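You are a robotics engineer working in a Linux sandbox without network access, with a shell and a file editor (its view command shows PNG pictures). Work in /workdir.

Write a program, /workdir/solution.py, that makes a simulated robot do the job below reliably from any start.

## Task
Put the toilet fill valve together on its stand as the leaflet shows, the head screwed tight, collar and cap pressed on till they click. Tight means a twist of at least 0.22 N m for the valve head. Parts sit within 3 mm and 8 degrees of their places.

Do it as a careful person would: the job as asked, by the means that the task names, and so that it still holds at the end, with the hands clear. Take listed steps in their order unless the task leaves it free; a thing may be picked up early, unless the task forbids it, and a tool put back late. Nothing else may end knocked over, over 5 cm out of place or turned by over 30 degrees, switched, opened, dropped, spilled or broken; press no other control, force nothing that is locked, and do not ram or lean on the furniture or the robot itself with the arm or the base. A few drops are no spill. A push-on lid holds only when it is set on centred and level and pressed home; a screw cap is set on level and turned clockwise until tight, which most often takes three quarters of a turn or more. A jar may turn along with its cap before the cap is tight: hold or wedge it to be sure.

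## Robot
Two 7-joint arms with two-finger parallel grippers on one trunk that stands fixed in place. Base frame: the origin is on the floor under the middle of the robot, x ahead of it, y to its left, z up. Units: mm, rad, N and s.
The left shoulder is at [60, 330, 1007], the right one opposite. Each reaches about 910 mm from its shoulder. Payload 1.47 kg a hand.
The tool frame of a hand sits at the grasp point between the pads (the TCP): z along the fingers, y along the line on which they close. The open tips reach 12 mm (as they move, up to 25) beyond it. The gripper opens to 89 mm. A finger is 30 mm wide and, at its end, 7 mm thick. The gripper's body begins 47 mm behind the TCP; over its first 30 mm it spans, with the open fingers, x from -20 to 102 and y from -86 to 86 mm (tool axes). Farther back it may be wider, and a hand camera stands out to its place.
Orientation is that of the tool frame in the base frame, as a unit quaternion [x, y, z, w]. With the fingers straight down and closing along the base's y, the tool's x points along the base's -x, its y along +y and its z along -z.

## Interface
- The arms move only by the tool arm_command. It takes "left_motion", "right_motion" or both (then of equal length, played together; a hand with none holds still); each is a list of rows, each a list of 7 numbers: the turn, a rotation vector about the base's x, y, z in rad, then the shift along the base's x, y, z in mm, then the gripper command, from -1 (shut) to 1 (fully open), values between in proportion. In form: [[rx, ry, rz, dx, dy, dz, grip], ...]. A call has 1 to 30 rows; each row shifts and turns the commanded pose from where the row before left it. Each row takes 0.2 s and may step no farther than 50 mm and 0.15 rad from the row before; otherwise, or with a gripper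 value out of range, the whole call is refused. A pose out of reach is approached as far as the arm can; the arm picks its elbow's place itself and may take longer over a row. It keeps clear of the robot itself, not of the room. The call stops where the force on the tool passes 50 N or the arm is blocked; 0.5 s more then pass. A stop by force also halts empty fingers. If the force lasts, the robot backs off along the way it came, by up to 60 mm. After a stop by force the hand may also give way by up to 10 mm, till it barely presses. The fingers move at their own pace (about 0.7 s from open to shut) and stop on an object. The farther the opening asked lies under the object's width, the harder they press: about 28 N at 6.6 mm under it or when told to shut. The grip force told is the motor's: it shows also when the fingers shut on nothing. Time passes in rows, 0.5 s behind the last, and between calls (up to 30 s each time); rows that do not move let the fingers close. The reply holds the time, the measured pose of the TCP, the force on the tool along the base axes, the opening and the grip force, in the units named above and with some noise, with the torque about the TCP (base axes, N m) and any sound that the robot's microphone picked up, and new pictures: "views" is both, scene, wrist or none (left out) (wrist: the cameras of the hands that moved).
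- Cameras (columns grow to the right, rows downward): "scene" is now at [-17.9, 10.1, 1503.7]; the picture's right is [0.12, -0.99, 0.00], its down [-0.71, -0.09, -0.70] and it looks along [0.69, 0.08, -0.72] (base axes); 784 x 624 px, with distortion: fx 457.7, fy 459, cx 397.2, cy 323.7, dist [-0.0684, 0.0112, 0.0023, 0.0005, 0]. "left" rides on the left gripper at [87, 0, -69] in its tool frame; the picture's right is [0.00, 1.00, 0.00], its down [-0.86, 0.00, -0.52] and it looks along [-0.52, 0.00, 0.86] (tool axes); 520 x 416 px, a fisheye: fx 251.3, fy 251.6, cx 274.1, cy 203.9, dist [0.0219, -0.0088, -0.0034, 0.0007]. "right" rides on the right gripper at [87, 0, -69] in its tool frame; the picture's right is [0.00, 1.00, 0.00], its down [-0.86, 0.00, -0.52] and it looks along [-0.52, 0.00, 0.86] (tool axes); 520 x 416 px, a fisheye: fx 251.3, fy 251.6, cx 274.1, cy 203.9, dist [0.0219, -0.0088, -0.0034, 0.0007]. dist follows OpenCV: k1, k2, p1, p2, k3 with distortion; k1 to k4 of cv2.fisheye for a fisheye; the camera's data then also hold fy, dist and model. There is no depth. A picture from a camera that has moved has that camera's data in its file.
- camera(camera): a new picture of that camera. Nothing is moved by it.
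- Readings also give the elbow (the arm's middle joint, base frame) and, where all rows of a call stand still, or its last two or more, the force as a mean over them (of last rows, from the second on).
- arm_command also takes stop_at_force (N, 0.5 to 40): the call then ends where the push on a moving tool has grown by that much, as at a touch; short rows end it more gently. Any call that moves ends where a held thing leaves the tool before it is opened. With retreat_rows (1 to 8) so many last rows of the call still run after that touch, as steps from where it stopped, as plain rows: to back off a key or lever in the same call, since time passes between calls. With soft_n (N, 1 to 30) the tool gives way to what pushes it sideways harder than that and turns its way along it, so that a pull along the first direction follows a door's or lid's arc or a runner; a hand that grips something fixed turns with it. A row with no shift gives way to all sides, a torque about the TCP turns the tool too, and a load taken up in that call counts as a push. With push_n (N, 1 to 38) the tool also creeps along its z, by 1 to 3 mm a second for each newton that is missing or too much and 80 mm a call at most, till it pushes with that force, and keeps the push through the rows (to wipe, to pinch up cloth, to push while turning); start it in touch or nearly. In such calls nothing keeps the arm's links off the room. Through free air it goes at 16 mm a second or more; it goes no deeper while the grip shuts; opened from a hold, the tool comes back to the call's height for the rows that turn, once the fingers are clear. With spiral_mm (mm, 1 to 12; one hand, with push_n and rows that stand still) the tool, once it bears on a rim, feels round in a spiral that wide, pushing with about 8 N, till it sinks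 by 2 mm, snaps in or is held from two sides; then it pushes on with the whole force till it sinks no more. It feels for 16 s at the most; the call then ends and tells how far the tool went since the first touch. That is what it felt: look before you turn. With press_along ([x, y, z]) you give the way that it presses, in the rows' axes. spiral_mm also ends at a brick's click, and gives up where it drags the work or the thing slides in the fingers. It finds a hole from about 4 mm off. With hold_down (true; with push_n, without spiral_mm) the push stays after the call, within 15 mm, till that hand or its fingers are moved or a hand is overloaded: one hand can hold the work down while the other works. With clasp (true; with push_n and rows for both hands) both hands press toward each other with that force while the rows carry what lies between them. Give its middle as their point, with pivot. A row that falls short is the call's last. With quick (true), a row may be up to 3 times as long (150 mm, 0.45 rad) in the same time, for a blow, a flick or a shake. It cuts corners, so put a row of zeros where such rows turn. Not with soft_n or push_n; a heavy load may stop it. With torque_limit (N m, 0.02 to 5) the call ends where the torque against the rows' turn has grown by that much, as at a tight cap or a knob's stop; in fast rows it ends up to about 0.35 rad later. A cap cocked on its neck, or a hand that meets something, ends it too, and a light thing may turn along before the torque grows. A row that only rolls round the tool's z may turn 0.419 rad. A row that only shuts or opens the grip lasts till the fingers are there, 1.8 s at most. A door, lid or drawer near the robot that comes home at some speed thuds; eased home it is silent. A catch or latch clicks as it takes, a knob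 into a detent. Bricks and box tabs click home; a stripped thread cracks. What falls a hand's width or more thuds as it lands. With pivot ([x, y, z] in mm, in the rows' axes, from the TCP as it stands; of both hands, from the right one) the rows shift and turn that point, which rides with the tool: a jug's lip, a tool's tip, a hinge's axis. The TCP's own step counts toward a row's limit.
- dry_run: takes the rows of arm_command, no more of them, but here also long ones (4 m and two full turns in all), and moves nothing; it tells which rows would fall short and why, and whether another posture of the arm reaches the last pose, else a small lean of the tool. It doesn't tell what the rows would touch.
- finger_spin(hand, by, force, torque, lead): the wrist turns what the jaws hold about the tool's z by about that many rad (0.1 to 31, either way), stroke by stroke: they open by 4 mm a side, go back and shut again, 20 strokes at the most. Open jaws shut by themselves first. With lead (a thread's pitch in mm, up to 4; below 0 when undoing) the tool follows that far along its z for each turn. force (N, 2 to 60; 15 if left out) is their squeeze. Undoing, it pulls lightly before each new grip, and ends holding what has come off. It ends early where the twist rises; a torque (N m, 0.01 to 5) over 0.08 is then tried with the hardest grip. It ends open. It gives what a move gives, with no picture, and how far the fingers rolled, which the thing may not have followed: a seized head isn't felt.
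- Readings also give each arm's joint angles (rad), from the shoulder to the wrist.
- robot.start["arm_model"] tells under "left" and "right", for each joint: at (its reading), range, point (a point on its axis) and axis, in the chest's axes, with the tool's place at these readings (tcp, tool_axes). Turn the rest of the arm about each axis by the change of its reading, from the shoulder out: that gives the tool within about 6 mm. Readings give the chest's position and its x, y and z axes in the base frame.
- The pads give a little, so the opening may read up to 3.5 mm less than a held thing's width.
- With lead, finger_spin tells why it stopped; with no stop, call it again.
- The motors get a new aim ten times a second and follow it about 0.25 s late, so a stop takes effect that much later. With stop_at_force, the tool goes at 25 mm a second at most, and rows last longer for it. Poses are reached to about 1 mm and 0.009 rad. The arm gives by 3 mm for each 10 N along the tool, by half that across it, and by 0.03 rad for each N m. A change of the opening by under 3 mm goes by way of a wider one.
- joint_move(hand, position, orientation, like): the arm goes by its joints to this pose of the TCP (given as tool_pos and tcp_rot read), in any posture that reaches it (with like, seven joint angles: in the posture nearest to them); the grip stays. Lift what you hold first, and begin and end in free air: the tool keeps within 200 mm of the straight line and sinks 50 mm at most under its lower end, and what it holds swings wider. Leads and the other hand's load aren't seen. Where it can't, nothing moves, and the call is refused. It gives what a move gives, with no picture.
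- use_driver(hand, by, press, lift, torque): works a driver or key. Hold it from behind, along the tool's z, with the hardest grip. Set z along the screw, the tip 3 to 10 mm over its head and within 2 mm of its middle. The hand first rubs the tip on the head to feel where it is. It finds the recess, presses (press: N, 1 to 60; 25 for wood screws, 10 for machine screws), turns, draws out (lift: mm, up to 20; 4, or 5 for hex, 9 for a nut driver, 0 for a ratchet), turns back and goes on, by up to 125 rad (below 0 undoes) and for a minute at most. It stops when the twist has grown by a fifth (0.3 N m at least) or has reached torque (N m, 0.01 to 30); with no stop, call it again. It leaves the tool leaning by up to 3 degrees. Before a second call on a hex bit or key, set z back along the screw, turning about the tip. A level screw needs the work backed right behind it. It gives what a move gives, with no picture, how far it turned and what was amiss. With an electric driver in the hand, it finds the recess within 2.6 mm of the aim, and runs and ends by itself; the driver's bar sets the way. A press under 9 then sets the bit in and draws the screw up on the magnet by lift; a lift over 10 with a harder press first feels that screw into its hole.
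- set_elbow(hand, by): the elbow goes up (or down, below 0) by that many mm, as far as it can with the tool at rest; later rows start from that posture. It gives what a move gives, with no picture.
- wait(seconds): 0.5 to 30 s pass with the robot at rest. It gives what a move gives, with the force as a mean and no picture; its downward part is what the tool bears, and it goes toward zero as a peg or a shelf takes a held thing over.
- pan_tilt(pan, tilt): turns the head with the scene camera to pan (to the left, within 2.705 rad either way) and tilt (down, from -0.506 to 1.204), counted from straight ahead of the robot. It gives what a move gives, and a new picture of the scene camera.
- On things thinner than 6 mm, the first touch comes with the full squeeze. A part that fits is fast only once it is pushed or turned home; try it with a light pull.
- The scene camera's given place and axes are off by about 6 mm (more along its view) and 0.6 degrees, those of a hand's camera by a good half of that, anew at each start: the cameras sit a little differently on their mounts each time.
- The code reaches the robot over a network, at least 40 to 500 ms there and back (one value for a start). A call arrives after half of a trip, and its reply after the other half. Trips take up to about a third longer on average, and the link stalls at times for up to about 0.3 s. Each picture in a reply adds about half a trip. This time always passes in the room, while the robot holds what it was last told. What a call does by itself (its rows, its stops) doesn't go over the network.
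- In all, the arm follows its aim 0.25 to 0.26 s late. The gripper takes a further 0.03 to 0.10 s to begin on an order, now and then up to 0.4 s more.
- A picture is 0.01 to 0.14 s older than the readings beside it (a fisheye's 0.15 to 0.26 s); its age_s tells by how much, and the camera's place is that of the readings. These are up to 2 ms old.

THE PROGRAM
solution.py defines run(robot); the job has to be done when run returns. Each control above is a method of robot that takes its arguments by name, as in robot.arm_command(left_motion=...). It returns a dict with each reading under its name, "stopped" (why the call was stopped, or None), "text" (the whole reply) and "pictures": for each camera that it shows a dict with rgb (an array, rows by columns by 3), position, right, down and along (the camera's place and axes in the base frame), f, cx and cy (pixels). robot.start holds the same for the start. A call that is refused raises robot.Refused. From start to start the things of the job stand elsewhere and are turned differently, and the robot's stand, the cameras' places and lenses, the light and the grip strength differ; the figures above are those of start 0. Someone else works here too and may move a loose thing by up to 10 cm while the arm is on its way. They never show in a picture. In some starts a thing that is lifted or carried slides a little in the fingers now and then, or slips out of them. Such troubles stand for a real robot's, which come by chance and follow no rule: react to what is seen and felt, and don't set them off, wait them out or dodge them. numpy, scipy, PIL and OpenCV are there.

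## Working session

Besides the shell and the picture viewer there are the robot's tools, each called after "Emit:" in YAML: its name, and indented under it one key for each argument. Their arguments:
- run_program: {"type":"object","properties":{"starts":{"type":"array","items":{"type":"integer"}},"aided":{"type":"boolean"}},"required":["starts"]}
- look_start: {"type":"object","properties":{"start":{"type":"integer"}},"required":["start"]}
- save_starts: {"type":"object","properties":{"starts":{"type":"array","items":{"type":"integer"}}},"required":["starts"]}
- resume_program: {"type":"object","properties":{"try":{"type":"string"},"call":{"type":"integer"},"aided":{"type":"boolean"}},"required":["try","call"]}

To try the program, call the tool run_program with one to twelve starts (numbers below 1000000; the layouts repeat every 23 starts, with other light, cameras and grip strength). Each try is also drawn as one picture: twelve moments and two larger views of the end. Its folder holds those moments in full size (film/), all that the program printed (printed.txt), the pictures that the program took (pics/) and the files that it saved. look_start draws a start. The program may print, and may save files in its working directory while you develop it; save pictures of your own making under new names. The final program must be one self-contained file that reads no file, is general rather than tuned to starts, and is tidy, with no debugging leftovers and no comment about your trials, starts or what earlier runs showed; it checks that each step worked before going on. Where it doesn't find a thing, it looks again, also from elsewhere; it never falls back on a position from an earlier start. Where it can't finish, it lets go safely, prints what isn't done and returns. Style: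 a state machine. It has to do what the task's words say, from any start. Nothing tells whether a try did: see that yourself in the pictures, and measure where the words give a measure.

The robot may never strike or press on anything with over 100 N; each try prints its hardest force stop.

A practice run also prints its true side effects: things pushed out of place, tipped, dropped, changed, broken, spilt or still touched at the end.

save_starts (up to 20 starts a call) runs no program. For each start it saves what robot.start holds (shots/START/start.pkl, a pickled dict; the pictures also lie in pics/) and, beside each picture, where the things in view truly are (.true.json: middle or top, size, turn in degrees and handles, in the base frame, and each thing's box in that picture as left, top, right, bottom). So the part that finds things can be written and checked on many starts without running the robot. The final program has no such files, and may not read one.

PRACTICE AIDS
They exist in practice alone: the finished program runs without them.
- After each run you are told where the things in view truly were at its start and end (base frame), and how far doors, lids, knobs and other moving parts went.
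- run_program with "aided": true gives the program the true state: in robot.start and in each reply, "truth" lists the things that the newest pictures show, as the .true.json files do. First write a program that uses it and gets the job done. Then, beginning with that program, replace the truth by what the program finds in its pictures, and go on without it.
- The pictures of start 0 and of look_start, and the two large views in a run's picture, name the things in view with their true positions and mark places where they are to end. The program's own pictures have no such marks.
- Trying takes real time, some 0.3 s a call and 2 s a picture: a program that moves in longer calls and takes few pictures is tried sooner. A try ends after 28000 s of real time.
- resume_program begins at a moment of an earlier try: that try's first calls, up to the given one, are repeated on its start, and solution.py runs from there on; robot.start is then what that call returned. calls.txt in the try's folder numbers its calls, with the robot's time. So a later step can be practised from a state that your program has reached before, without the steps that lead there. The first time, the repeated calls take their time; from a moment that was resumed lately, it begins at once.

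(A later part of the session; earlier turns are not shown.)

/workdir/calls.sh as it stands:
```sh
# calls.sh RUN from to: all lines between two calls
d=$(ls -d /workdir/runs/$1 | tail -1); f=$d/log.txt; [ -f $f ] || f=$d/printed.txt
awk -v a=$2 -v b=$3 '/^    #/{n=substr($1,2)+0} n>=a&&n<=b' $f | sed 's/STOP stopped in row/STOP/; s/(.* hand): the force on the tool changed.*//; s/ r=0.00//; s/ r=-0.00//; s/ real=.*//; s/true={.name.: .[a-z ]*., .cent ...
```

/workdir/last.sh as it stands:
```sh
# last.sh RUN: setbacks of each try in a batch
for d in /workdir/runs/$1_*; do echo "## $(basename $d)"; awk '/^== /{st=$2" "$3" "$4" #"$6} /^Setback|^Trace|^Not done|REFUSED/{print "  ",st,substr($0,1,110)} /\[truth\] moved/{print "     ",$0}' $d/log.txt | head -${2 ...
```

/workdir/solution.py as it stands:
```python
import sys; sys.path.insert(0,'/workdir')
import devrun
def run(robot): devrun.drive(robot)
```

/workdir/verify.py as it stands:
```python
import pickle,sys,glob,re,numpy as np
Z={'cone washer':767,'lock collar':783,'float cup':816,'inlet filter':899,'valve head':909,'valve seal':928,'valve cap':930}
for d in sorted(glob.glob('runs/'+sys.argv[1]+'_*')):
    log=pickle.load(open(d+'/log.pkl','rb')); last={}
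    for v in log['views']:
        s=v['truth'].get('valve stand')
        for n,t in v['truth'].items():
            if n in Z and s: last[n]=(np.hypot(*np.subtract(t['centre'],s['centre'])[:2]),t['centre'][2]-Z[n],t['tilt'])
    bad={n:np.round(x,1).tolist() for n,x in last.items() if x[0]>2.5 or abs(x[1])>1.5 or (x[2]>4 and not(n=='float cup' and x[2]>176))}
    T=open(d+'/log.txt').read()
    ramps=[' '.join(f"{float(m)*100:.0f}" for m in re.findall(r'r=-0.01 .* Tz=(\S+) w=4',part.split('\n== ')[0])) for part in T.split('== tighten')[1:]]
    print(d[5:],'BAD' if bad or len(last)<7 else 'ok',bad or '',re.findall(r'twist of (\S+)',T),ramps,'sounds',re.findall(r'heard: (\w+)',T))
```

Emit:
run_program:
  starts: [326,57,80,323,400,401,402,403,404,405,406,407]
  aided: true

```text
start 326: the program ran to its end; ended at 689 s after 414 calls; force stops 0; side effects: none; picture: runs/048_start326/film.png
truly, at the start (base frame, mm): valve stand middle [698.0, 82.0, 822.0], turned -90.0 degrees; cone washer middle [524.0, 44.0, 747.0], turned -45.0 degrees; float cup middle [576.0, 141.0, 765.0], turned -40.0 degrees; inlet filter middle [655.0, 196.0, 755.0], turned 130.0 degrees; valve seal middle [710.0, -128.0, 749.0], turned -88.0 degrees; lock collar middle [817.0, 9.0, 748.0], turned 131.0 degrees; valve head middle [702.0, -199.0, 757.0], turned 98.0 degrees; valve cap middle [593.0, -252.0, 754.0], turned 122.0 degrees; filter holder middle [595.0, -65.0, 748.0], turned -90.0 degrees
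truly, at the end (base frame, mm): valve stand middle [698.0, 82.0, 822.0], turned -90.0 degrees; cone washer middle [698.0, 81.0, 767.0], turned -51.0 degrees; float cup middle [697.0, 82.0, 816.0], turned -50.0 degrees; lock collar middle [698.0, 82.0, 783.0], turned 139.0 degrees; valve head middle [698.0, 82.0, 909.0], turned 96.0 degrees; valve cap middle [698.0, 82.0, 930.0], turned 148.0 degrees
{'The fill valve is put together.': 1}

start 57: the program ran to its end; ended at 777 s after 448 calls; force stops 0; side effects: none; picture: runs/048_start57/film.png
truly, at the start (base frame, mm): valve stand middle [671.0, -56.0, 822.0], turned -91.0 degrees; cone washer middle [656.0, 290.0, 747.0], turned 123.0 degrees; float cup middle [679.0, 80.0, 765.0], turned 131.0 degrees; inlet filter middle [635.0, -194.0, 755.0], turned 24.0 degrees; valve seal middle [771.0, -107.0, 749.0], turned 142.0 degrees; lock collar middle [612.0, 192.0, 748.0], turned -93.0 degrees; valve head middle [556.0, -7.0, 757.0], turned -171.0 degrees; valve cap middle [734.0, -349.0, 754.0], turned 104.0 degrees; filter holder middle [608.0, -213.0, 748.0], turned -72.0 degrees
truly, at the end (base frame, mm): valve stand middle [671.0, -54.0, 822.0], turned -91.0 degrees; cone washer middle [671.0, -54.0, 767.0], turned 77.0 degrees; float cup middle [671.0, -54.0, 816.0], turned 120.0 degrees; valve head middle [671.0, -54.0, 909.0], turned 170.0 degrees; valve cap middle [671.0, -54.0, 930.0], turned 130.0 degrees
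{'The fill valve is put together.': 1}

start 80: the program ran to its end; ended at 783 s after 473 calls; force stops 0; side effects: none; picture: runs/048_start80/film.png
truly, at the start (base frame, mm): valve stand middle [671.0, -56.0, 822.0], turned -91.0 degrees; cone washer middle [656.0, 290.0, 747.0], turned 123.0 degrees; float cup middle [679.0, 80.0, 765.0], turned 131.0 degrees; inlet filter middle [635.0, -194.0, 755.0], turned 24.0 degrees; valve seal middle [771.0, -107.0, 749.0], turned 142.0 degrees; lock collar middle [612.0, 192.0, 748.0], turned -93.0 degrees; valve head middle [556.0, -7.0, 757.0], turned -171.0 degrees; valve cap middle [734.0, -349.0, 754.0], turned 104.0 degrees; filter holder middle [608.0, -213.0, 748.0], turned -72.0 degrees
truly, at the end (base frame, mm): valve stand middle [669.0, -56.0, 822.0], turned -90.0 degrees; cone washer middle [670.0, -56.0, 767.0], turned 79.0 degrees; float cup middle [669.0, -56.0, 816.0], turned 122.0 degrees; valve seal middle [669.0, -55.0, 928.0], turned 136.0 degrees; valve head middle [669.0, -56.0, 909.0], turned 172.0 degrees; valve cap middle [669.0, -56.0, 930.0], turned 130.0 degrees
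{'Setback: the fingers have not shut on the valve seal as they': 1, 'The fill valve is put together.': 1}

start 323: the program ran to its end; ended at 695 s after 429 calls; force stops 0; side effects: none; picture: runs/048_start323/film.png
truly, at the start (base frame, mm): valve stand middle [724.0, -128.0, 822.0], turned 124.0 degrees; cone washer middle [600.0, 75.0, 747.0], turned 0.0 degrees; float cup middle [709.0, 205.0, 765.0], turned 38.0 degrees; inlet filter middle [596.0, 12.0, 755.0], turned -98.0 degrees; valve seal middle [652.0, -313.0, 749.0], turned -4.0 degrees; lock collar middle [599.0, 214.0, 748.0], turned 60.0 degrees; valve head middle [767.0, -282.0, 757.0], turned -157.0 degrees; valve cap middle [570.0, -273.0, 754.0], turned -115.0 degrees; filter holder middle [595.0, -165.0, 748.0], turned -90.0 degrees
truly, at the end (base frame, mm): valve stand middle [711.0, -189.0, 822.0], turned 125.0 degrees; cone washer middle [712.0, -189.0, 767.0], turned -15.0 degrees; float cup middle [712.0, -189.0, 816.0], turned 9.0 degrees; inlet filter middle [712.0, -189.0, 899.0], turned -106.0 degrees; valve seal middle [712.0, -189.0, 928.0], turned 2.0 degrees; lock collar middle [711.0, -189.0, 783.0], turned 33.0 degrees; valve head middle [711.0, -189.0, 909.0], turned 149.0 degrees; valve cap middle [711.0, -189.0, 930.0], turned -109.0 degrees
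{'The fill valve is put together.': 1}

start 400: the program ran to its end; ended at 711 s after 441 calls; force stops 0; side effects: none; picture: runs/048_start400/film.png
truly, at the start (base frame, mm): valve stand middle [713.0, 64.0, 822.0], turned -180.0 degrees; cone washer middle [603.0, 94.0, 747.0], turned 19.0 degrees; float cup middle [654.0, 186.0, 765.0], turned -108.0 degrees; inlet filter middle [546.0, -171.0, 755.0], turned -117.0 degrees; valve seal middle [719.0, -169.0, 749.0], turned -162.0 degrees; lock collar middle [573.0, 234.0, 748.0], turned -146.0 degrees; valve head middle [730.0, -58.0, 757.0], turned 28.0 degrees; valve cap middle [632.0, -186.0, 754.0], turned -63.0 degrees; filter holder middle [595.0, -65.0, 748.0], turned -90.0 degrees
truly, at the end (base frame, mm): valve stand middle [713.0, 63.0, 822.0], turned 177.0 degrees; cone washer middle [713.0, 63.0, 767.0], turned 10.0 degrees; float cup middle [712.0, 62.0, 816.0], turned -121.0 degrees; valve head middle [713.0, 63.0, 909.0], turned 15.0 degrees; valve cap middle [713.0, 63.0, 930.0], turned -43.0 degrees
{'The fill valve is put together.': 1}

start 401: the program ran to its end; ended at 702 s after 431 calls; force stops 0; side effects: none; picture: runs/048_start401/film.png
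truly, at the start (base frame, mm): valve stand middle [576.0, -226.0, 822.0], turned 113.0 degrees; cone washer middle [691.0, 359.0, 747.0], turned 47.0 degrees; float cup middle [645.0, 164.0, 765.0], turned 22.0 degrees; inlet filter middle [715.0, -75.0, 755.0], turned 166.0 degrees; valve seal middle [538.0, -25.0, 749.0], turned 12.0 degrees; lock collar middle [579.0, 47.0, 748.0], turned -151.0 degrees; valve head middle [684.0, 62.0, 757.0], turned -37.0 degrees; valve cap middle [815.0, -102.0, 754.0], turned -117.0 degrees; filter holder middle [595.0, -65.0, 748.0], turned -90.0 degrees; leaflet middle [881.0, 325.0, 873.0], turned -90.0 degrees
truly, at the end (base frame, mm): valve stand middle [577.0, -226.0, 822.0], turned 113.0 degrees; cone washer middle [576.0, -227.0, 767.0], turned -3.0 degrees; float cup middle [577.0, -227.0, 816.0], turned -10.0 degrees; lock collar middle [577.0, -226.0, 783.0], turned -170.0 degrees; valve head middle [577.0, -226.0, 909.0], turned -81.0 degrees; valve cap middle [577.0, -226.0, 930.0], turned -135.0 degrees
{'The fill valve is put together.': 1}

start 402: the program ran to its end; ended at 747 s after 436 calls; force stops 0; side effects: none; picture: runs/048_start402/film.png
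truly, at the start (base frame, mm): valve stand middle [671.0, -56.0, 822.0], turned -91.0 degrees; cone washer middle [656.0, 290.0, 747.0], turned 123.0 degrees; float cup middle [679.0, 80.0, 765.0], turned 131.0 degrees; inlet filter middle [635.0, -194.0, 755.0], turned 24.0 degrees; valve seal middle [771.0, -107.0, 749.0], turned 142.0 degrees; lock collar middle [612.0, 192.0, 748.0], turned -93.0 degrees; valve head middle [556.0, -7.0, 757.0], turned -171.0 degrees; valve cap middle [734.0, -349.0, 754.0], turned 104.0 degrees; filter holder middle [608.0, -213.0, 748.0], turned -72.0 degrees
truly, at the end (base frame, mm): valve stand middle [670.0, -55.0, 822.0], turned -94.0 degrees; cone washer middle [670.0, -54.0, 767.0], turned 78.0 degrees; float cup middle [670.0, -55.0, 816.0], turned 118.0 degrees; valve head middle [670.0, -55.0, 909.0], turned 167.0 degrees; valve cap middle [670.0, -55.0, 930.0], turned 130.0 degrees
{'The fill valve is put together.': 1}

start 403: the program ran to its end; ended at 943 s after 515 calls; force stops 0; side effects: none; picture: runs/048_start403/film.png
truly, at the start (base frame, mm): valve stand middle [670.0, -154.0, 822.0], turned -91.0 degrees; cone washer middle [821.0, -185.0, 747.0], turned 128.0 degrees; float cup middle [692.0, 86.0, 765.0], turned 165.0 degrees; inlet filter middle [689.0, -425.0, 755.0], turned 151.0 degrees; valve seal middle [566.0, -123.0, 749.0], turned 43.0 degrees; lock collar middle [712.0, -8.0, 748.0], turned 96.0 degrees; valve head middle [605.0, -5.0, 757.0], turned 62.0 degrees; valve cap middle [796.0, -387.0, 754.0], turned -176.0 degrees; filter holder middle [595.0, -265.0, 748.0], turned -90.0 degrees
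truly, at the end (base frame, mm): valve stand middle [671.0, -154.0, 822.0], turned -91.0 degrees; cone washer middle [671.0, -154.0, 767.0], turned 135.0 degrees; float cup middle [671.0, -154.0, 816.0], turned 153.0 degrees; inlet filter middle [671.0, -154.0, 899.0], turned 179.0 degrees; valve seal middle [671.0, -154.0, 928.0], turned 38.0 degrees; lock collar middle [671.0, -154.0, 783.0], turned 78.0 degrees; valve head middle [671.0, -154.0, 909.0], turned 28.0 degrees; valve cap middle [671.0, -154.0, 930.0], turned -155.0 degrees
{'Setback: the right arm was stopped: stopped in row 5 (right ': 1, 'Setback: the cone washer is not in the fingers as it should ': 1, 'The fill valve is put together.': 1}

start 404: the program ran to its end; ended at 804 s after 513 calls; force stops 0; side effects: none; picture: runs/048_start404/film.png
truly, at the start (base frame, mm): valve stand middle [704.0, -84.0, 822.0], turned -84.0 degrees; cone washer middle [677.0, 274.0, 747.0], turned 57.0 degrees; float cup middle [688.0, 164.0, 765.0], turned -81.0 degrees; inlet filter middle [571.0, -103.0, 755.0], turned 81.0 degrees; valve seal middle [566.0, -16.0, 749.0], turned -107.0 degrees; lock collar middle [604.0, 59.0, 748.0], turned 140.0 degrees; valve head middle [658.0, -247.0, 757.0], turned -98.0 degrees; valve cap middle [736.0, -237.0, 754.0], turned 89.0 degrees; filter holder middle [595.0, -165.0, 748.0], turned -90.0 degrees
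truly, at the end (base frame, mm): valve stand middle [703.0, -82.0, 822.0], turned -86.0 degrees; cone washer middle [704.0, -82.0, 767.0], turned 32.0 degrees; float cup middle [704.0, -82.0, 816.0], turned -103.0 degrees; inlet filter middle [704.0, -81.0, 899.0], turned 6.0 degrees; valve seal middle [703.0, -82.0, 928.0], turned -118.0 degrees; lock collar middle [703.0, -82.0, 783.0], turned 131.0 degrees; valve head middle [703.0, -82.0, 909.0], turned -105.0 degrees; valve cap middle [703.0, -82.0, 930.0], turned 101.0 degrees
{'Setback: the left arm was stopped: stopped in row 7 (left ha': 1, 'The fill valve is put together.': 1}

start 405: the program ran to its end; ended at 729 s after 449 calls; force stops 0; side effects: none; picture: runs/048_start405/film.png
truly, at the start (base frame, mm): valve stand middle [561.0, -445.0, 822.0], turned 127.0 degrees; cone washer middle [615.0, -344.0, 747.0], turned 117.0 degrees; float cup middle [613.0, -167.0, 765.0], turned -7.0 degrees; inlet filter middle [693.0, -304.0, 755.0], turned 144.0 degrees; valve seal middle [410.0, -661.0, 749.0], turned 5.0 degrees; lock collar middle [695.0, -216.0, 748.0], turned 160.0 degrees; valve head middle [370.0, -562.0, 757.0], turned 76.0 degrees; valve cap middle [258.0, -596.0, 754.0], turned 118.0 degrees; filter holder middle [410.0, -431.0, 748.0], turned -135.0 degrees
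truly, at the end (base frame, mm): valve stand middle [561.0, -446.0, 822.0], turned 127.0 degrees; cone washer middle [561.0, -446.0, 767.0], turned 122.0 degrees; float cup middle [560.0, -446.0, 816.0], turned -36.0 degrees; inlet filter middle [561.0, -445.0, 899.0], turned 129.0 degrees; valve seal middle [560.0, -445.0, 928.0], turned 35.0 degrees; valve head middle [561.0, -446.0, 909.0], turned 81.0 degrees; valve cap middle [561.0, -446.0, 930.0], turned 157.0 degrees
{'The fill valve is put together.': 1}

start 406: the program ran to its end; ended at 828 s after 472 calls; force stops 0; side effects: none; picture: runs/048_start406/film.png
truly, at the start (base frame, mm): valve stand middle [654.0, 73.0, 822.0], turned -12.0 degrees; cone washer middle [701.0, 333.0, 747.0], turned 178.0 degrees; float cup middle [657.0, 204.0, 765.0], turned 98.0 degrees; inlet filter middle [690.0, -30.0, 755.0], turned -174.0 degrees; valve seal middle [746.0, -49.0, 749.0], turned 55.0 degrees; lock collar middle [579.0, 315.0, 748.0], turned 109.0 degrees; valve head middle [665.0, -131.0, 757.0], turned 104.0 degrees; valve cap middle [699.0, -236.0, 754.0], turned -107.0 degrees; filter holder middle [595.0, -65.0, 748.0], turned -90.0 degrees
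truly, at the end (base frame, mm): valve stand middle [654.0, 73.0, 822.0], turned -13.0 degrees; cone washer middle [654.0, 73.0, 767.0], turned 153.0 degrees; float cup middle [655.0, 73.0, 816.0], turned 84.0 degrees; valve seal middle [654.0, 73.0, 928.0], turned 66.0 degrees; valve head middle [654.0, 73.0, 909.0], turned 98.0 degrees; valve cap middle [654.0, 73.0, 930.0], turned -81.0 degrees
{'The fill valve is put together.': 1}

start 407: the program ran to its end; ended at 858 s after 489 calls; force stops 0; side effects: none; picture: runs/048_start407/film.png
truly, at the start (base frame, mm): valve stand middle [701.0, -31.0, 822.0], turned -83.0 degrees; cone washer middle [817.0, -87.0, 747.0], turned 23.0 degrees; float cup middle [601.0, 95.0, 765.0], turned 90.0 degrees; inlet filter middle [561.0, -94.0, 755.0], turned -25.0 degrees; valve seal middle [685.0, 107.0, 749.0], turned -67.0 degrees; lock collar middle [671.0, 186.0, 748.0], turned -153.0 degrees; valve head middle [682.0, -185.0, 757.0], turned -89.0 degrees; valve cap middle [783.0, -329.0, 754.0], turned -113.0 degrees; filter holder middle [595.0, -165.0, 748.0], turned -90.0 degrees
truly, at the end (base frame, mm): valve stand middle [701.0, -31.0, 822.0], turned -87.0 degrees; cone washer middle [701.0, -31.0, 767.0], turned 28.0 degrees; float cup middle [702.0, -31.0, 816.0], turned 80.0 degrees; valve seal middle [701.0, -31.0, 928.0], turned -78.0 degrees; lock collar middle [701.0, -31.0, 783.0], turned -173.0 degrees; valve head middle [701.0, -31.0, 909.0], turned -102.0 degrees; valve cap middle [701.0, -31.0, 930.0], turned -88.0 degrees
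{'The fill valve is put together.': 1}
```

```bash
cd /workdir; export OMP_NUM_THREADS=1; sh last.sh 048; python3 verify.py 048 2>&1 | cut -c1-260; grep -c blocked runs/048*/log.txt
```

```text
## 048_start323
            [truth] moved valve stand [724.0, -128.0, 822.0] -> [710.0, -190.0, 822.0] tilt 0
            [truth] moved cone washer [669.0, -102.0, 932.0] -> [711.0, -189.0, 767.0] tilt 0
            [truth] moved lock collar [671.0, -104.0, 932.0] -> [710.0, -190.0, 783.0] tilt 0
## 048_start326
            [truth] moved cone washer [647.0, -3.0, 932.0] -> [698.0, 81.0, 767.0] tilt 0
            [truth] moved lock collar [691.0, -16.0, 932.0] -> [698.0, 82.0, 783.0] tilt 0
## 048_start400
            [truth] moved cone washer [622.0, 101.0, 931.0] -> [713.0, 64.0, 767.0] tilt 0
            [truth] moved lock collar [621.0, 101.0, 932.0] -> [713.0, 64.0, 783.0] tilt 0
## 048_start401
            [truth] moved cone washer [595.0, -132.0, 931.0] -> [576.0, -226.0, 767.0] tilt 0
            [truth] moved lock collar [594.0, -132.0, 933.0] -> [576.0, -226.0, 783.0] tilt 0
   approach [valve cap] #387    REFUSED joint_move it found no way there; nothing moved
## 048_start402
            [truth] moved cone washer [672.0, 56.0, 932.0] -> [670.0, -55.0, 767.0] tilt 0
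            [truth] moved lock collar [665.0, 42.0, 932.0] -> [671.0, -55.0, 783.0] tilt 0
## 048_start403
   grasp [cone washer] #67 Setback: the right arm was stopped: stopped in row 5 (right hand): the held thing left the tool; the commanded
   lower [cone washer] #137 Setback: the cone washer is not in the fingers as it should be.
            [truth] moved cone washer [635.0, -246.0, 932.0] -> [671.0, -154.0, 767.0] tilt 0
            [truth] moved lock collar [636.0, -245.0, 932.0] -> [670.0, -154.0, 783.0] tilt 0
## 048_start404
            [truth] moved cone washer [653.0, -1.0, 932.0] -> [703.0, -82.0, 767.0] tilt 0
            [truth] moved lock collar [651.0, 1.0, 932.0] -> [703.0, -83.0, 783.0] tilt 0
   offer [inlet filter] #176 Setback: the left arm was stopped: stopped in row 7 (left hand): the held thing left the tool; the commanded p
            [truth] moved inlet filter [571.0, -103.0, 755.0] -> [601.0, -110.0, 749.0] tilt 79
   set_down [inlet filter] #204    REFUSED joint_move it found no way there; nothing moved
## 048_start405
            [truth] moved cone washer [519.0, -357.0, 932.0] -> [561.0, -445.0, 767.0] tilt 0
            [truth] moved lock collar [518.0, -359.0, 934.0] -> [561.0, -445.0, 783.0] tilt 0
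## 048_start406
            [truth] moved cone washer [631.0, 167.0, 933.0] -> [654.0, 72.0, 767.0] tilt 0
            [truth] moved lock collar [629.0, 167.0, 934.0] -> [654.0, 72.0, 783.0] tilt 0
   grip_head [valve head] #259    REFUSED joint_move it found no way there; nothing moved
## 048_start407
            [truth] moved cone washer [682.0, -125.0, 934.0] -> [700.0, -31.0, 767.0] tilt 0
            [truth] moved lock collar [688.0, 65.0, 933.0] -> [701.0, -31.0, 783.0] tilt 0
## 048_start57
            [truth] moved cone washer [670.0, 53.0, 932.0] -> [671.0, -55.0, 767.0] tilt 0
            [truth] moved lock collar [664.0, 41.0, 934.0] -> [671.0, -55.0, 783.0] tilt 0
## 048_start80
            [truth] moved cone washer [672.0, 54.0, 932.0] -> [671.0, -55.0, 767.0] tilt 0
            [truth] moved lock collar [665.0, 42.0, 932.0] -> [670.0, -55.0, 783.0] tilt 0
   grasp [valve seal] #372 Setback: the fingers have not shut on the valve seal as they should.
            [truth] moved valve seal [771.0, -107.0, 749.0] -> [849.0, -50.0, 749.0] tilt 0
048_start323 ok  ['0.36'] ['15 20 21 29 26 37 37 38 33'] sounds ['snap', 'snap']
048_start326 ok  ['0.38'] ['23 32 42 36 40'] sounds ['snap', 'snap']
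048_start400 ok  ['0.37'] ['15 22 24 29 34 26 37 41 43'] sounds ['snap', 'snap']
048_start401 ok  ['0.36'] ['20 25 24 23 27 34 37 35 39'] sounds ['snap', 'snap']
048_start402 ok  ['0.38'] ['21 27 31 26 36 31 32 34 24 37 41 34 41'] sounds ['snap', 'snap']
048_start403 ok  ['0.36'] ['17 25 31 30 36 40 32 34'] sounds ['thud', 'snap', 'snap']
048_start404 ok  ['0.37'] ['16 18 22 26 28 30 32 32 33 36 33 46'] sounds ['snap', 'thud', 'snap']
048_start405 ok  ['0.35'] ['26 21 32 28 37 37 40'] sounds ['snap', 'snap']
048_start406 ok  ['0.36'] ['17 23 28 33 29 41 24 32 47'] sounds ['snap', 'snap']
048_start407 ok  ['0.35'] ['19 21 19 33 39 34 34'] sounds ['snap', 'snap']
048_start57 ok  ['0.37'] ['19 32 29 27 45 37 39'] sounds ['snap', 'snap']
048_start80 ok  ['0.38'] ['21 33 36 46 35'] sounds ['snap', 'snap']
runs/048_start323/log.txt:0
runs/048_start326/log.txt:0
runs/048_start400/log.txt:0
runs/048_start401/log.txt:0
runs/048_start402/log.txt:0
runs/048_start403/log.txt:0
runs/048_start404/log.txt:0
runs/048_start405/log.txt:0
runs/048_start406/log.txt:0
runs/048_start407/log.txt:0
runs/048_start57/log.txt:0
runs/048_start80/log.txt:0
```

```bash
cd /workdir; cp -r src src_v8; sh calls.sh 048_start403 58 160 190
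```

```text
 #58 111 r w d=[0 0 0] p=[623.7, -192.2, 958.5] F=[-0.02, -0.04, 0.08] Tz=-0.01 w=88.8 
 observe stand*:2.0/3
 #60 114 r j d=[0 0 0] p=[629.5, -162.9, 948.7] F=[-0.1, -1.3, -0.1] Tz=-0.01 w=88.8 [0.283, 0.278, 0.003, 2.452, 0.005, -0.691, -0.005]
 #61 115 r w d=[0 0 0] p=[629.7, -163.1, 948.5] F=[0.12, -0.07, -0.01] Tz=-0.01 w=88.8 
 observe stand*:2.0/2
 locate shift=[-0.25 0.04 0. ] support=0.92 err=[-1.6 2. -1.3] tilt=0
 locate shift=[-1.49 -2.04 0. ] support=0.91 err=[-2.9 -0. -1.3] tilt=0
 locate shift=[2.4 0.66 0. ] support=0.79 err=[ 1. 2.7 -1.3] tilt=0
 locate shift=[1.21 0.28 0. ] support=0.86 err=[-0.2 2.3 -1.3] tilt=0
 locate shift=[-1.19 -1.25 0. ] support=0.94 err=[-2.6 0.8 -1.3] tilt=0
 locate shift=[ 0.17 -0.25 0. ] support=0.88 err=[-1.2 1.8 -1.3] tilt=0
 locate shift=[-0.02 -0.09 0. ] support=0.96 err=[ 0.3 -0.8 -1.3] tilt=0
 locate shift=[0.01 0.09 0. ] support=0.93 err=[ 0.3 -0.6 -1.3] tilt=0
 locate shift=[0.08 0.05 0. ] support=0.84 err=[ 0.4 -0.7 -1.3] tilt=0
 locate shift=[-0.02 -0.06 0. ] support=0.92 err=[ 0.3 -0.8 -1.3] tilt=0
 locate shift=[-0.22 -0.07 0. ] support=0.95 err=[ 0.1 -0.8 -1.3] tilt=0
 locate shift=[ 0.25 -0.02 0. ] support=0.93 err=[ 0.6 -0.7 -1.3] tilt=0
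 locate shift=[-0.01 -0.1 0. ] support=0.96 err=[ 0.3 -0.8 -1.3] tilt=0
 locate shift=[0.02 0.07 0. ] support=0.92 err=[ 0.3 -0.6 -1.3] tilt=0
 locate shift=[0.08 0.04 0. ] support=0.84 err=[ 0.4 -0.7 -1.3] tilt=0
 locate shift=[-0.01 -0.04 0. ] support=0.92 err=[ 0.3 -0.7 -1.3] tilt=0
 locate shift=[-0.23 -0.05 0. ] support=0.95 err=[ 0.1 -0.7 -1.3] tilt=0
 locate shift=[ 0.26 -0. 0. ] support=0.93 err=[ 0.6 -0.7 -1.3] tilt=0
 calibrate 6 views mount=[ 0.2 0.15 -0.17 3.47 -1.66 -0.48] foot=[ 670.33 -154.7 738.23] misfit=0.27 err=[ 0.3 -0.7 -1.3] tilt=0
== choose [cone washer] call 62 t=115
 plan cone washer right tilt=1.1 az=0.64->0.28 cost=3.9+-0.8 spot=None
== approach [cone washer] call 62 t=115
 #63 121 r j d=[0 0 0] p=[812.8, -190.2, 948.2] F=[0.2, 0.6, 0.2] Tz=0.02 w=88.8 [-0.091, 1.021, 0.005, 0.941, -1.841, -0.667, 1.524]
 #64 122 r a d=[ 0. 0. -10.] p=[813.4, -189.9, 937.7] F=[0.3, -0.7, 0.0] Tz=-0.01 w=88.8 6 
 #65 123 r a d=[0. 0. 0.] p=[813.2, -190.0, 938.2] F=[0.08, -0.24, -0.31] Tz=0.02 w=88.8 
 #66 124 r w d=[0 0 0] p=[813.2, -190.0, 938.1] F=[0.26, -0.07, -0.02] Tz=0.04 w=88.8 
 observe stand:1.5/1 washer*:2.0/1 collar:2.0/2 cup:2.0/3 filter:2.0/0 head:2.0/2 seal:2.0/3 cap:2.0/2 holder:2.0/1
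 plan cone washer right tilt=1.1 az=0.64->0.28 cost=3.1+0.0 spot=None
== grasp [cone washer] call 67 t=124
 #68 128 r a d=[-1.2 -3.1 0. ] p=[811.1, -192.7, 938.3] F=[-0.3, 0.2, 0.2] Tz=0.02 w=88.8 
 #69 129 r a d=[0. 0. 0.] p=[811.1, -192.8, 938.2] F=[-0.2, 0.1, 0.02] Tz=0.01 w=56.9 
 #70 136 r a d=[ 0. 0. -136.] p=[812.0, -193.1, 801.7] F=[0.0, 1.1, -0.5] Tz=0.0 w=56.9 5 
 #71 137 r w d=[0 0 0] p=[811.8, -192.9, 801.3] F=[-0.01, 0.26, -0.08] Tz=0.0 w=56.9 
 observe washer*:2.0/1
 #73 138 r a d=[ 0.2 -0. 0. ] p=[811.8, -192.9, 801.3] F=[-0.6, 1.1, 0.3] Tz=-0.01 w=56.9 
 #74 141 r a d=[ 0. 0. -37.] p=[811.9, -192.3, 763.6] F=[-0.3, 0.0, -0.7] Tz=0.02 w=56.9 4 
 #75 143 r a d=[0. 0. 0.] p=[812.3, -192.5, 764.5] F=[-0.01, 0.05, 0.31] Tz=0.0 w=44.2 
 #76 145 r a d=[ 0. 0. 50.] p=[811.5, -193.2, 813.7] F=[0.8, -1.0, -0.3] Tz=0.01 w=0.0 STOP 5 (right hand): the held thing left the tool; the comma 
Setback: the right arm was stopped: stopped in row 5 (right hand): the held thing left the tool; the commanded pose is now the measured one.
== recover [cone washer] call 76 t=145
 #77 146 r w d=[0 0 0] p=[811.6, -193.1, 813.7] F=[-0.16, 0.0, 0.13] Tz=0.01 w=0.0 
 #78 147 r a d=[0.1 0.1 0. ] p=[811.6, -193.1, 813.7] F=[-0.9, 0.8, 0.8] Tz=-0.01 w=0.0 
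 #79 148 r a d=[0. 0. 0.] p=[811.6, -193.1, 813.7] F=[0.25, 0.38, 0.2] Tz=0.0 w=0.0 
 #80 149 r a d=[0. 0. 0.] p=[811.6, -193.2, 813.7] F=[-0.22, 0.14, -0.17] Tz=-0.02 w=58.3 
 #81 153 r a d=[ 0. 0. 164.5] p=[811.1, -192.3, 977.8] F=[0.4, 0.5, 0.7] Tz=0.01 w=57.9 
== review [cone washer] call 81 t=153
 #82 156 r j d=[0 0 0] p=[562.8, -185.8, 949.8] F=[0.1, 0.1, -0.8] Tz=-0.03 w=57.9 [0.291, 0.113, -0.014, 2.702, -0.007, -0.777, 0.003]
 #83 157 r a d=[0. 0. 0.] p=[563.0, -185.5, 950.0] F=[0.23, -0.12, -0.21] Tz=-0.04 w=88.7 
 #84 159 r w d=[0 0 0] p=[563.0, -185.5, 950.0] F=[-0.12, 0.08, -0.02] Tz=-0.05 w=88.7 
 observe stand*:2.0/1
== inspect [cone washer] call 85 t=159
 #86 160 r w d=[0 0 0] p=[563.0, -185.5, 950.0] F=[-0.06, -0.14, -0.12] Tz=-0.01 w=88.7 
 height_on_stand cone washer None stand err=[ 0.7 -0.7 -1.3] tilt=0 true=[820.0, -187.0, 747.0] tilt 0
 observe stand*:2.0/1 washer*:0.9/3 collar*:2.0/1 cup*:2.0/1 filter*:2.0/3 head*:2.0/2 seal*:2.0/1 cap*:2.0/3 holder*:2.0/3
== choose [cone washer] call 87 t=160
 plan cone washer right tilt=0.6 az=0.49->0.09 cost=1.3+0.5 spot=[ 765.26 -267.71 738.23]
== approach [cone washer] call 87 t=160
 #88 172 r a d=[ 0. 0. 29.] p=[562.9, -185.2, 979.0] F=[0.0, -0.5, -0.9] Tz=-0.03 w=88.7 
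 #89 175 r j d=[0 0 0] p=[822.8, -186.9, 978.6] F=[-1.3, 0.2, 0.4] Tz=-0.01 w=88.7 [0.14, 0.717, 0.016, 1.213, 0.293, 0.658, -0.518]
 #90 177 r a d=[ 0. 0. -40.] p=[822.9, -186.9, 938.3] F=[0.1, -0.7, -0.5] Tz=-0.03 w=88.7 6 
 #91 178 r a d=[0. 0. 0.] p=[823.1, -187.0, 938.9] F=[-0.11, 0.05, 0.17] Tz=0.02 w=88.7 
 #92 179 r w d=[0 0 0] p=[823.1, -187.0, 938.8] F=[-0.26, 0.03, -0.08] Tz=-0.01 w=88.7 
 observe stand*:2.0/1 washer*:1.9/1 collar*:2.0/2 cup:2.0/1 filter:2.0/3 head:2.0/2 seal:2.0/1 cap:2.0/3 holder:2.0/3
 plan cone washer right tilt=0.6 az=0.48->0.09 cost=0.5+0.5 spot=[ 765.26 -267.71 738.23]
== grasp [cone washer] call 93 t=179
 #94 189 r a d=[-3.5 -1. 0. ] p=[819.4, -188.3, 938.6] F=[0.4, -0.1, -1.4] Tz=0.01 w=88.7 
 #95 190 r a d=[0. 0. 0.] p=[819.1, -188.3, 938.5] F=[-0.31, 0.12, -0.24] Tz=-0.01 w=56.7 
 #96 196 r a d=[ 0. 0. -132.1] p=[819.2, -187.7, 806.1] F=[-1.2, -0.1, 1.0] Tz=0.0 w=56.7 5 
 #97 197 r w d=[0 0 0] p=[819.3, -188.0, 806.3] F=[0.01, -0.01, -0.11] Tz=0.01 w=56.7 
 observe washer*:2.0/1
 #99 206 r a d=[0.1 0. 0. ] p=[819.3, -188.0, 806.3] F=[0.6, 0.7, 0.0] Tz=-0.02 w=56.7 
 #100 208 r a d=[ 0. 0. -37.] p=[819.7, -187.5, 769.4] F=[0.1, 0.2, 0.1] Tz=-0.02 w=56.7 4 
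 #101 209 r a d=[-0.1 -0.4 -0.9] p=[819.6, -189.1, 768.0] F=[-0.2, -0.2, 0.6] Tz=-0.03 w=56.7 
 #102 211 r a d=[0. 0. 0.] p=[819.6, -189.0, 768.3] F=[-0.1, 0.09, 0.29] Tz=0.01 w=42.4 
 #103 212 r a d=[ 0. 0. 50.] p=[819.2, -187.9, 818.2] F=[0.2, -0.3, 0.9] Tz=0.01 w=42.4 
== set_down [cone washer] call 103 t=212
 #104 214 r j d=[0 0 0] p=[765.3, -268.3, 818.3] F=[0.1, 0.3, 0.0] Tz=0.03 w=42.4 [0.086, 0.705, 0.002, 1.754, 0.0, 0.086, 0.002]
 #105 215 r a d=[0. 0. 9.9] p=[765.2, -267.5, 828.0] F=[-0.3, -0.3, -0.8] Tz=0.04 w=42.4 
 #106 216 r w d=[0 0 0] p=[765.4, -267.4, 828.0] F=[0.25, -0.13, -0.14] Tz=-0.01 w=42.4 
 observe stand:2.0/1 collar*:2.0/2 cup:2.0/1 filter:2.0/3 head:2.0/2 seal:2.0/1 cap*:2.0/2 holder:2.0/3
 #108 220 r a d=[ 0. 0. -41.9] p=[765.3, -267.6, 786.5] F=[0.5, -0.5, -0.3] Tz=0.05 w=42.4 4 
 #109 223 r a d=[ 0. 0. -18.] p=[765.0, -267.9, 768.2] F=[-0.7, -0.4, 0.6] Tz=-0.01 w=42.4 4 
 #110 224 r a d=[-0.3 -0.2 0. ] p=[765.0, -267.9, 768.2] F=[-0.7, 0.5, -0.1] Tz=0.02 w=42.4 
 #111 225 r a d=[0. 0. 0.] p=[764.9, -267.9, 768.1] F=[-0.22, -0.11, -0.23] Tz=0.01 w=56.9 
 #112 227 r a d=[ 0. 0. 70.] p=[764.3, -267.9, 837.3] F=[-0.4, 0.2, -1.0] Tz=-0.03 w=56.9 
 #113 228 r w d=[0 0 0] p=[764.4, -267.7, 837.6] F=[-0.17, -0.15, 0.16] Tz=0.05 w=56.9 
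 observe washer*:2.0/1
== choose [cone washer] call 114 t=228
 plan cone washer right tilt=1.1 az=0.24->0.28 cost=0.7+0.0 spot=None
== approach [cone washer] call 114 t=228
 #115 237 r a d=[ 0. 0. 110.] p=[764.2, -267.9, 948.7] F=[0.8, -1.1, 0.5] Tz=0.03 w=56.9 
 #116 239 r j d=[0 0 0] p=[754.1, -270.8, 948.1] F=[-0.9, 0.8, 0.7] Tz=0.0 w=56.9 [-0.073, 0.536, 0.031, 2.0, -0.492, -0.531, 0.286]
 #117 240 r a d=[ 0. 0. -10.] p=[754.3, -272.0, 938.1] F=[0.5, -0.2, 0.3] Tz=0.0 w=56.9 6 
 #118 242 r a d=[0. 0. 0.] p=[754.4, -272.0, 938.3] F=[-0.11, -0.05, 0.02] Tz=0.01 w=88.6 
 #119 243 r w d=[0 0 0] p=[754.4, -272.1, 938.3] F=[0.09, 0.02, 0.01] Tz=-0.05 w=88.6 
 observe stand:2.0/1 washer*:2.0/1 collar*:2.0/1 cup*:2.0/1 filter:2.0/3 head:2.0/2 seal:2.0/1 cap:2.0/2 holder:2.0/3
 plan cone washer right tilt=1.1 az=0.24->0.28 cost=-0.2+0.0 spot=None
== grasp [cone washer] call 120 t=243
 #121 253 r a d=[0.5 0.3 0. ] p=[755.3, -270.8, 938.3] F=[-0.2, -0.1, 0.3] Tz=-0.03 w=88.6 
 #122 254 r a d=[0. 0. 0.] p=[755.3, -270.8, 938.2] F=[0.12, -0.15, -0.06] Tz=-0.03 w=56.8 
 #123 260 r a d=[ 0. 0. -136.] p=[755.5, -270.9, 801.1] F=[0.8, -0.1, 0.3] Tz=0.01 w=56.8 5 
 #124 262 r w d=[0 0 0] p=[755.3, -271.0, 801.1] F=[0.13, 0.09, 0.11] Tz=0.03 w=56.8 
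 observe washer*:2.0/1
 #126 269 r a d=[-0.1 -0.2 0. ] p=[755.3, -271.0, 801.1] F=[0.2, 0.0, 0.1] Tz=-0.03 w=56.8 
 #127 271 r a d=[ 0. 0. -37.] p=[754.7, -271.5, 764.0] F=[-0.2, 0.2, 0.8] Tz=0.02 w=56.8 4 
 #128 273 r a d=[0. 0. 0.] p=[754.7, -271.6, 764.3] F=[-0.18, -0.1, 1.32] Tz=0.0 w=43.5 
 #129 275 r a d=[ 0. 0. 50.] p=[754.7, -270.6, 813.9] F=[0.5, -1.0, 0.3] Tz=-0.01 w=43.5 
== offer [cone washer] call 129 t=275
 #130 278 r a d=[ 0. 0. 133.] p=[753.9, -271.3, 946.3] F=[0.8, -0.1, -0.4] Tz=0.02 w=43.4 
 #131 279 r j d=[0 0 0] p=[624.0, -247.5, 948.3] F=[-0.1, 0.0, -0.4] Tz=0.02 w=43.4 [0.133, 0.227, 0.007, 2.538, -0.012, -0.728, 0.007]
 #132 280 r a d=[0. 0. 1.] p=[624.1, -247.4, 949.0] F=[0.6, -0.5, 0.4] Tz=-0.04 w=43.4 
 #133 281 r w d=[0 0 0] p=[624.1, -247.4, 949.0] F=[-0.23, 0.15, 0.01] Tz=0.0 w=43.4 
 fit_held shift=[ 0.04 -0.84 0.7 ] lean=0.5 support=0.57 err=[ 0.4 -0.5 -1.4] tilt=1
 locate shift=[-0.34 0.05 0. ] support=0.87 err=[ 0.3 -0.6 -1.3] tilt=0
== insert [cone washer] call 134 t=281
 #135 284 r a d=[35.2 90.8 0. ] r=0.13 p=[659.2, -156.6, 950.0] F=[0.0, 0.4, 0.0] Tz=-0.03 w=43.4 
 #136 285 r a d=[ 0.2 -0.3 -17.8] p=[659.4, -156.9, 931.1] F=[0.2, -0.9, -0.2] Tz=-0.02 w=43.4 5 
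 #137 287 r a d=[ 0. 0. -9.] p=[659.6, -157.0, 922.7] F=[-1.0, 0.3, -0.9] Tz=-0.05 w=43.4 4 
== lower [cone washer] call 137 t=287
 #138 290 r a d=[ 0. 0. -133.] p=[659.5, -157.0, 885.2] F=[0.2, 0.5, 0.4] Tz=-0.16 w=23.6 8 heard: thud STOP 10 
Setback: the cone washer is not in the fingers as it should be.
== recover [cone washer] call 138 t=290
 #139 291 r w d=[0 0 0] p=[659.5, -157.0, 885.2] F=[0.16, 0.59, 0.34] Tz=0.08 w=23.6 
 #140 292 r a d=[0. 0. 0.] p=[659.6, -157.0, 885.2] F=[0.1, 0.41, 0.21] Tz=0.07 w=23.6 
 #141 293 r a d=[0.1 0. 0. ] p=[659.6, -157.0, 885.2] F=[0.8, 0.7, 0.0] Tz=0.1 w=23.6 
 #142 294 r a d=[0. 0. 0.] p=[659.6, -157.1, 885.1] F=[-0.07, 0.0, -0.18] Tz=0.01 w=57.5 
 #143 296 r a d=[ 0. 0. 93.] p=[659.9, -156.4, 977.3] F=[0.1, 0.0, -0.3] Tz=-0.05 w=57.5 
== review [cone washer] call 143 t=296
 #144 298 r j d=[0 0 0] p=[562.7, -184.8, 949.4] F=[0.3, -0.2, 0.2] Tz=0.02 w=57.5 [0.22, 0.11, 0.072, 2.7, 0.024, -0.768, -0.016]
 #145 299 r a d=[0. 0. 0.] p=[563.0, -185.4, 949.2] F=[-0.09, -0.26, 0.06] Tz=-0.02 w=88.6 
 #146 300 r w d=[0 0 0] p=[563.1, -185.4, 949.1] F=[-0.19, 0.1, -0.01] Tz=0.02 w=88.6 
 [truth] moved cone washer [635.0, -246.0, 932.0] -> [671.0, -154.0, 767.0] tilt 0
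 observe stand*:2.0/0
== inspect [cone washer] call 147 t=300
 #148 302 r w d=[0 0 0] p=[563.0, -185.4, 949.1] F=[-0.05, 0.08, -0.1] Tz=0.02 w=88.6 
 height_on_stand cone washer 21.906581743198352 stand err=[-0.3 -0.3 -1.3] tilt=0 true=[671.0, -154.0, 767.0] tilt 0
== next_part [cone washer] call 149 t=302
== choose [lock collar] call 149 t=302
 plan lock collar right tilt=0.85 az=0.46->0.09 cost=0.1+0.1 spot=[ 765.26 -267.71 738.23]
== approach [lock collar] call 149 t=302
 #150 310 r j d=[0 0 0] p=[706.2, -11.6, 948.4] F=[0.1, -0.2, 0.6] Tz=-0.03 w=88.6 [0.463, 0.499, -0.002, 1.848, 0.014, -0.056, -0.014]
 #151 311 r a d=[ 0. 0. -10.] p=[706.5, -11.3, 938.6] F=[-0.4, 0.8, 0.0] Tz=0.0 w=88.6 6 
 #152 312 r a d=[0. 0. 0.] p=[706.4, -11.3, 938.5] F=[-0.25, 0.36, -0.32] Tz=0.0 w=88.6 
 #153 313 r w d=[0 0 0] p=[706.4, -11.3, 938.5] F=[-0.4, -0.26, 0.14] Tz=-0.02 w=88.6 
 observe stand:1.5/0 collar*:2.0/1 cup*:2.0/1 filter:2.0/3 head:2.0/2 seal:2.0/1 cap:2.0/2 holder:2.0/3
 plan lock collar right tilt=0.85 az=0.46->0.09 cost=-0.7+0.1 spot=[ 765.26 -267.71 738.23]
== grasp [lock collar] call 154 t=313
 #155 319 r a d=[ 0.6 -0.7 0. ] p=[706.4, -11.3, 938.5] F=[0.1, 0.5, 0.4] Tz=0.0 w=88.6 
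 #156 321 r a d=[0. 0. 0.] p=[706.7, -11.7, 938.5] F=[-0.25, 0.2, -0.02] Tz=0.04 w=52.9 
 #157 327 r a d=[ 0. 0. -132.4] p=[706.4, -12.1, 806.6] F=[-0.2, 0.1, -0.2] Tz=0.02 w=52.9 5 
 #158 328 r w d=[0 0 0] p=[706.4, -12.1, 806.9] F=[0.15, 0.14, -0.17] Tz=0.01 w=52.9 
 observe collar*:2.0/1
 #160 330 r a d=[0.1 0.1 0. ] p=[706.4, -12.1, 806.8] F=[-0.2, 0.2, 0.3] Tz=0.02 w=52.9 
```

```bash
cd /workdir; cp valve.py solution.py; md5sum solution.py; wc -l solution.py
```

```text
a88e2d9fc29738d44012197be5c23027  solution.py
1883 solution.py
```

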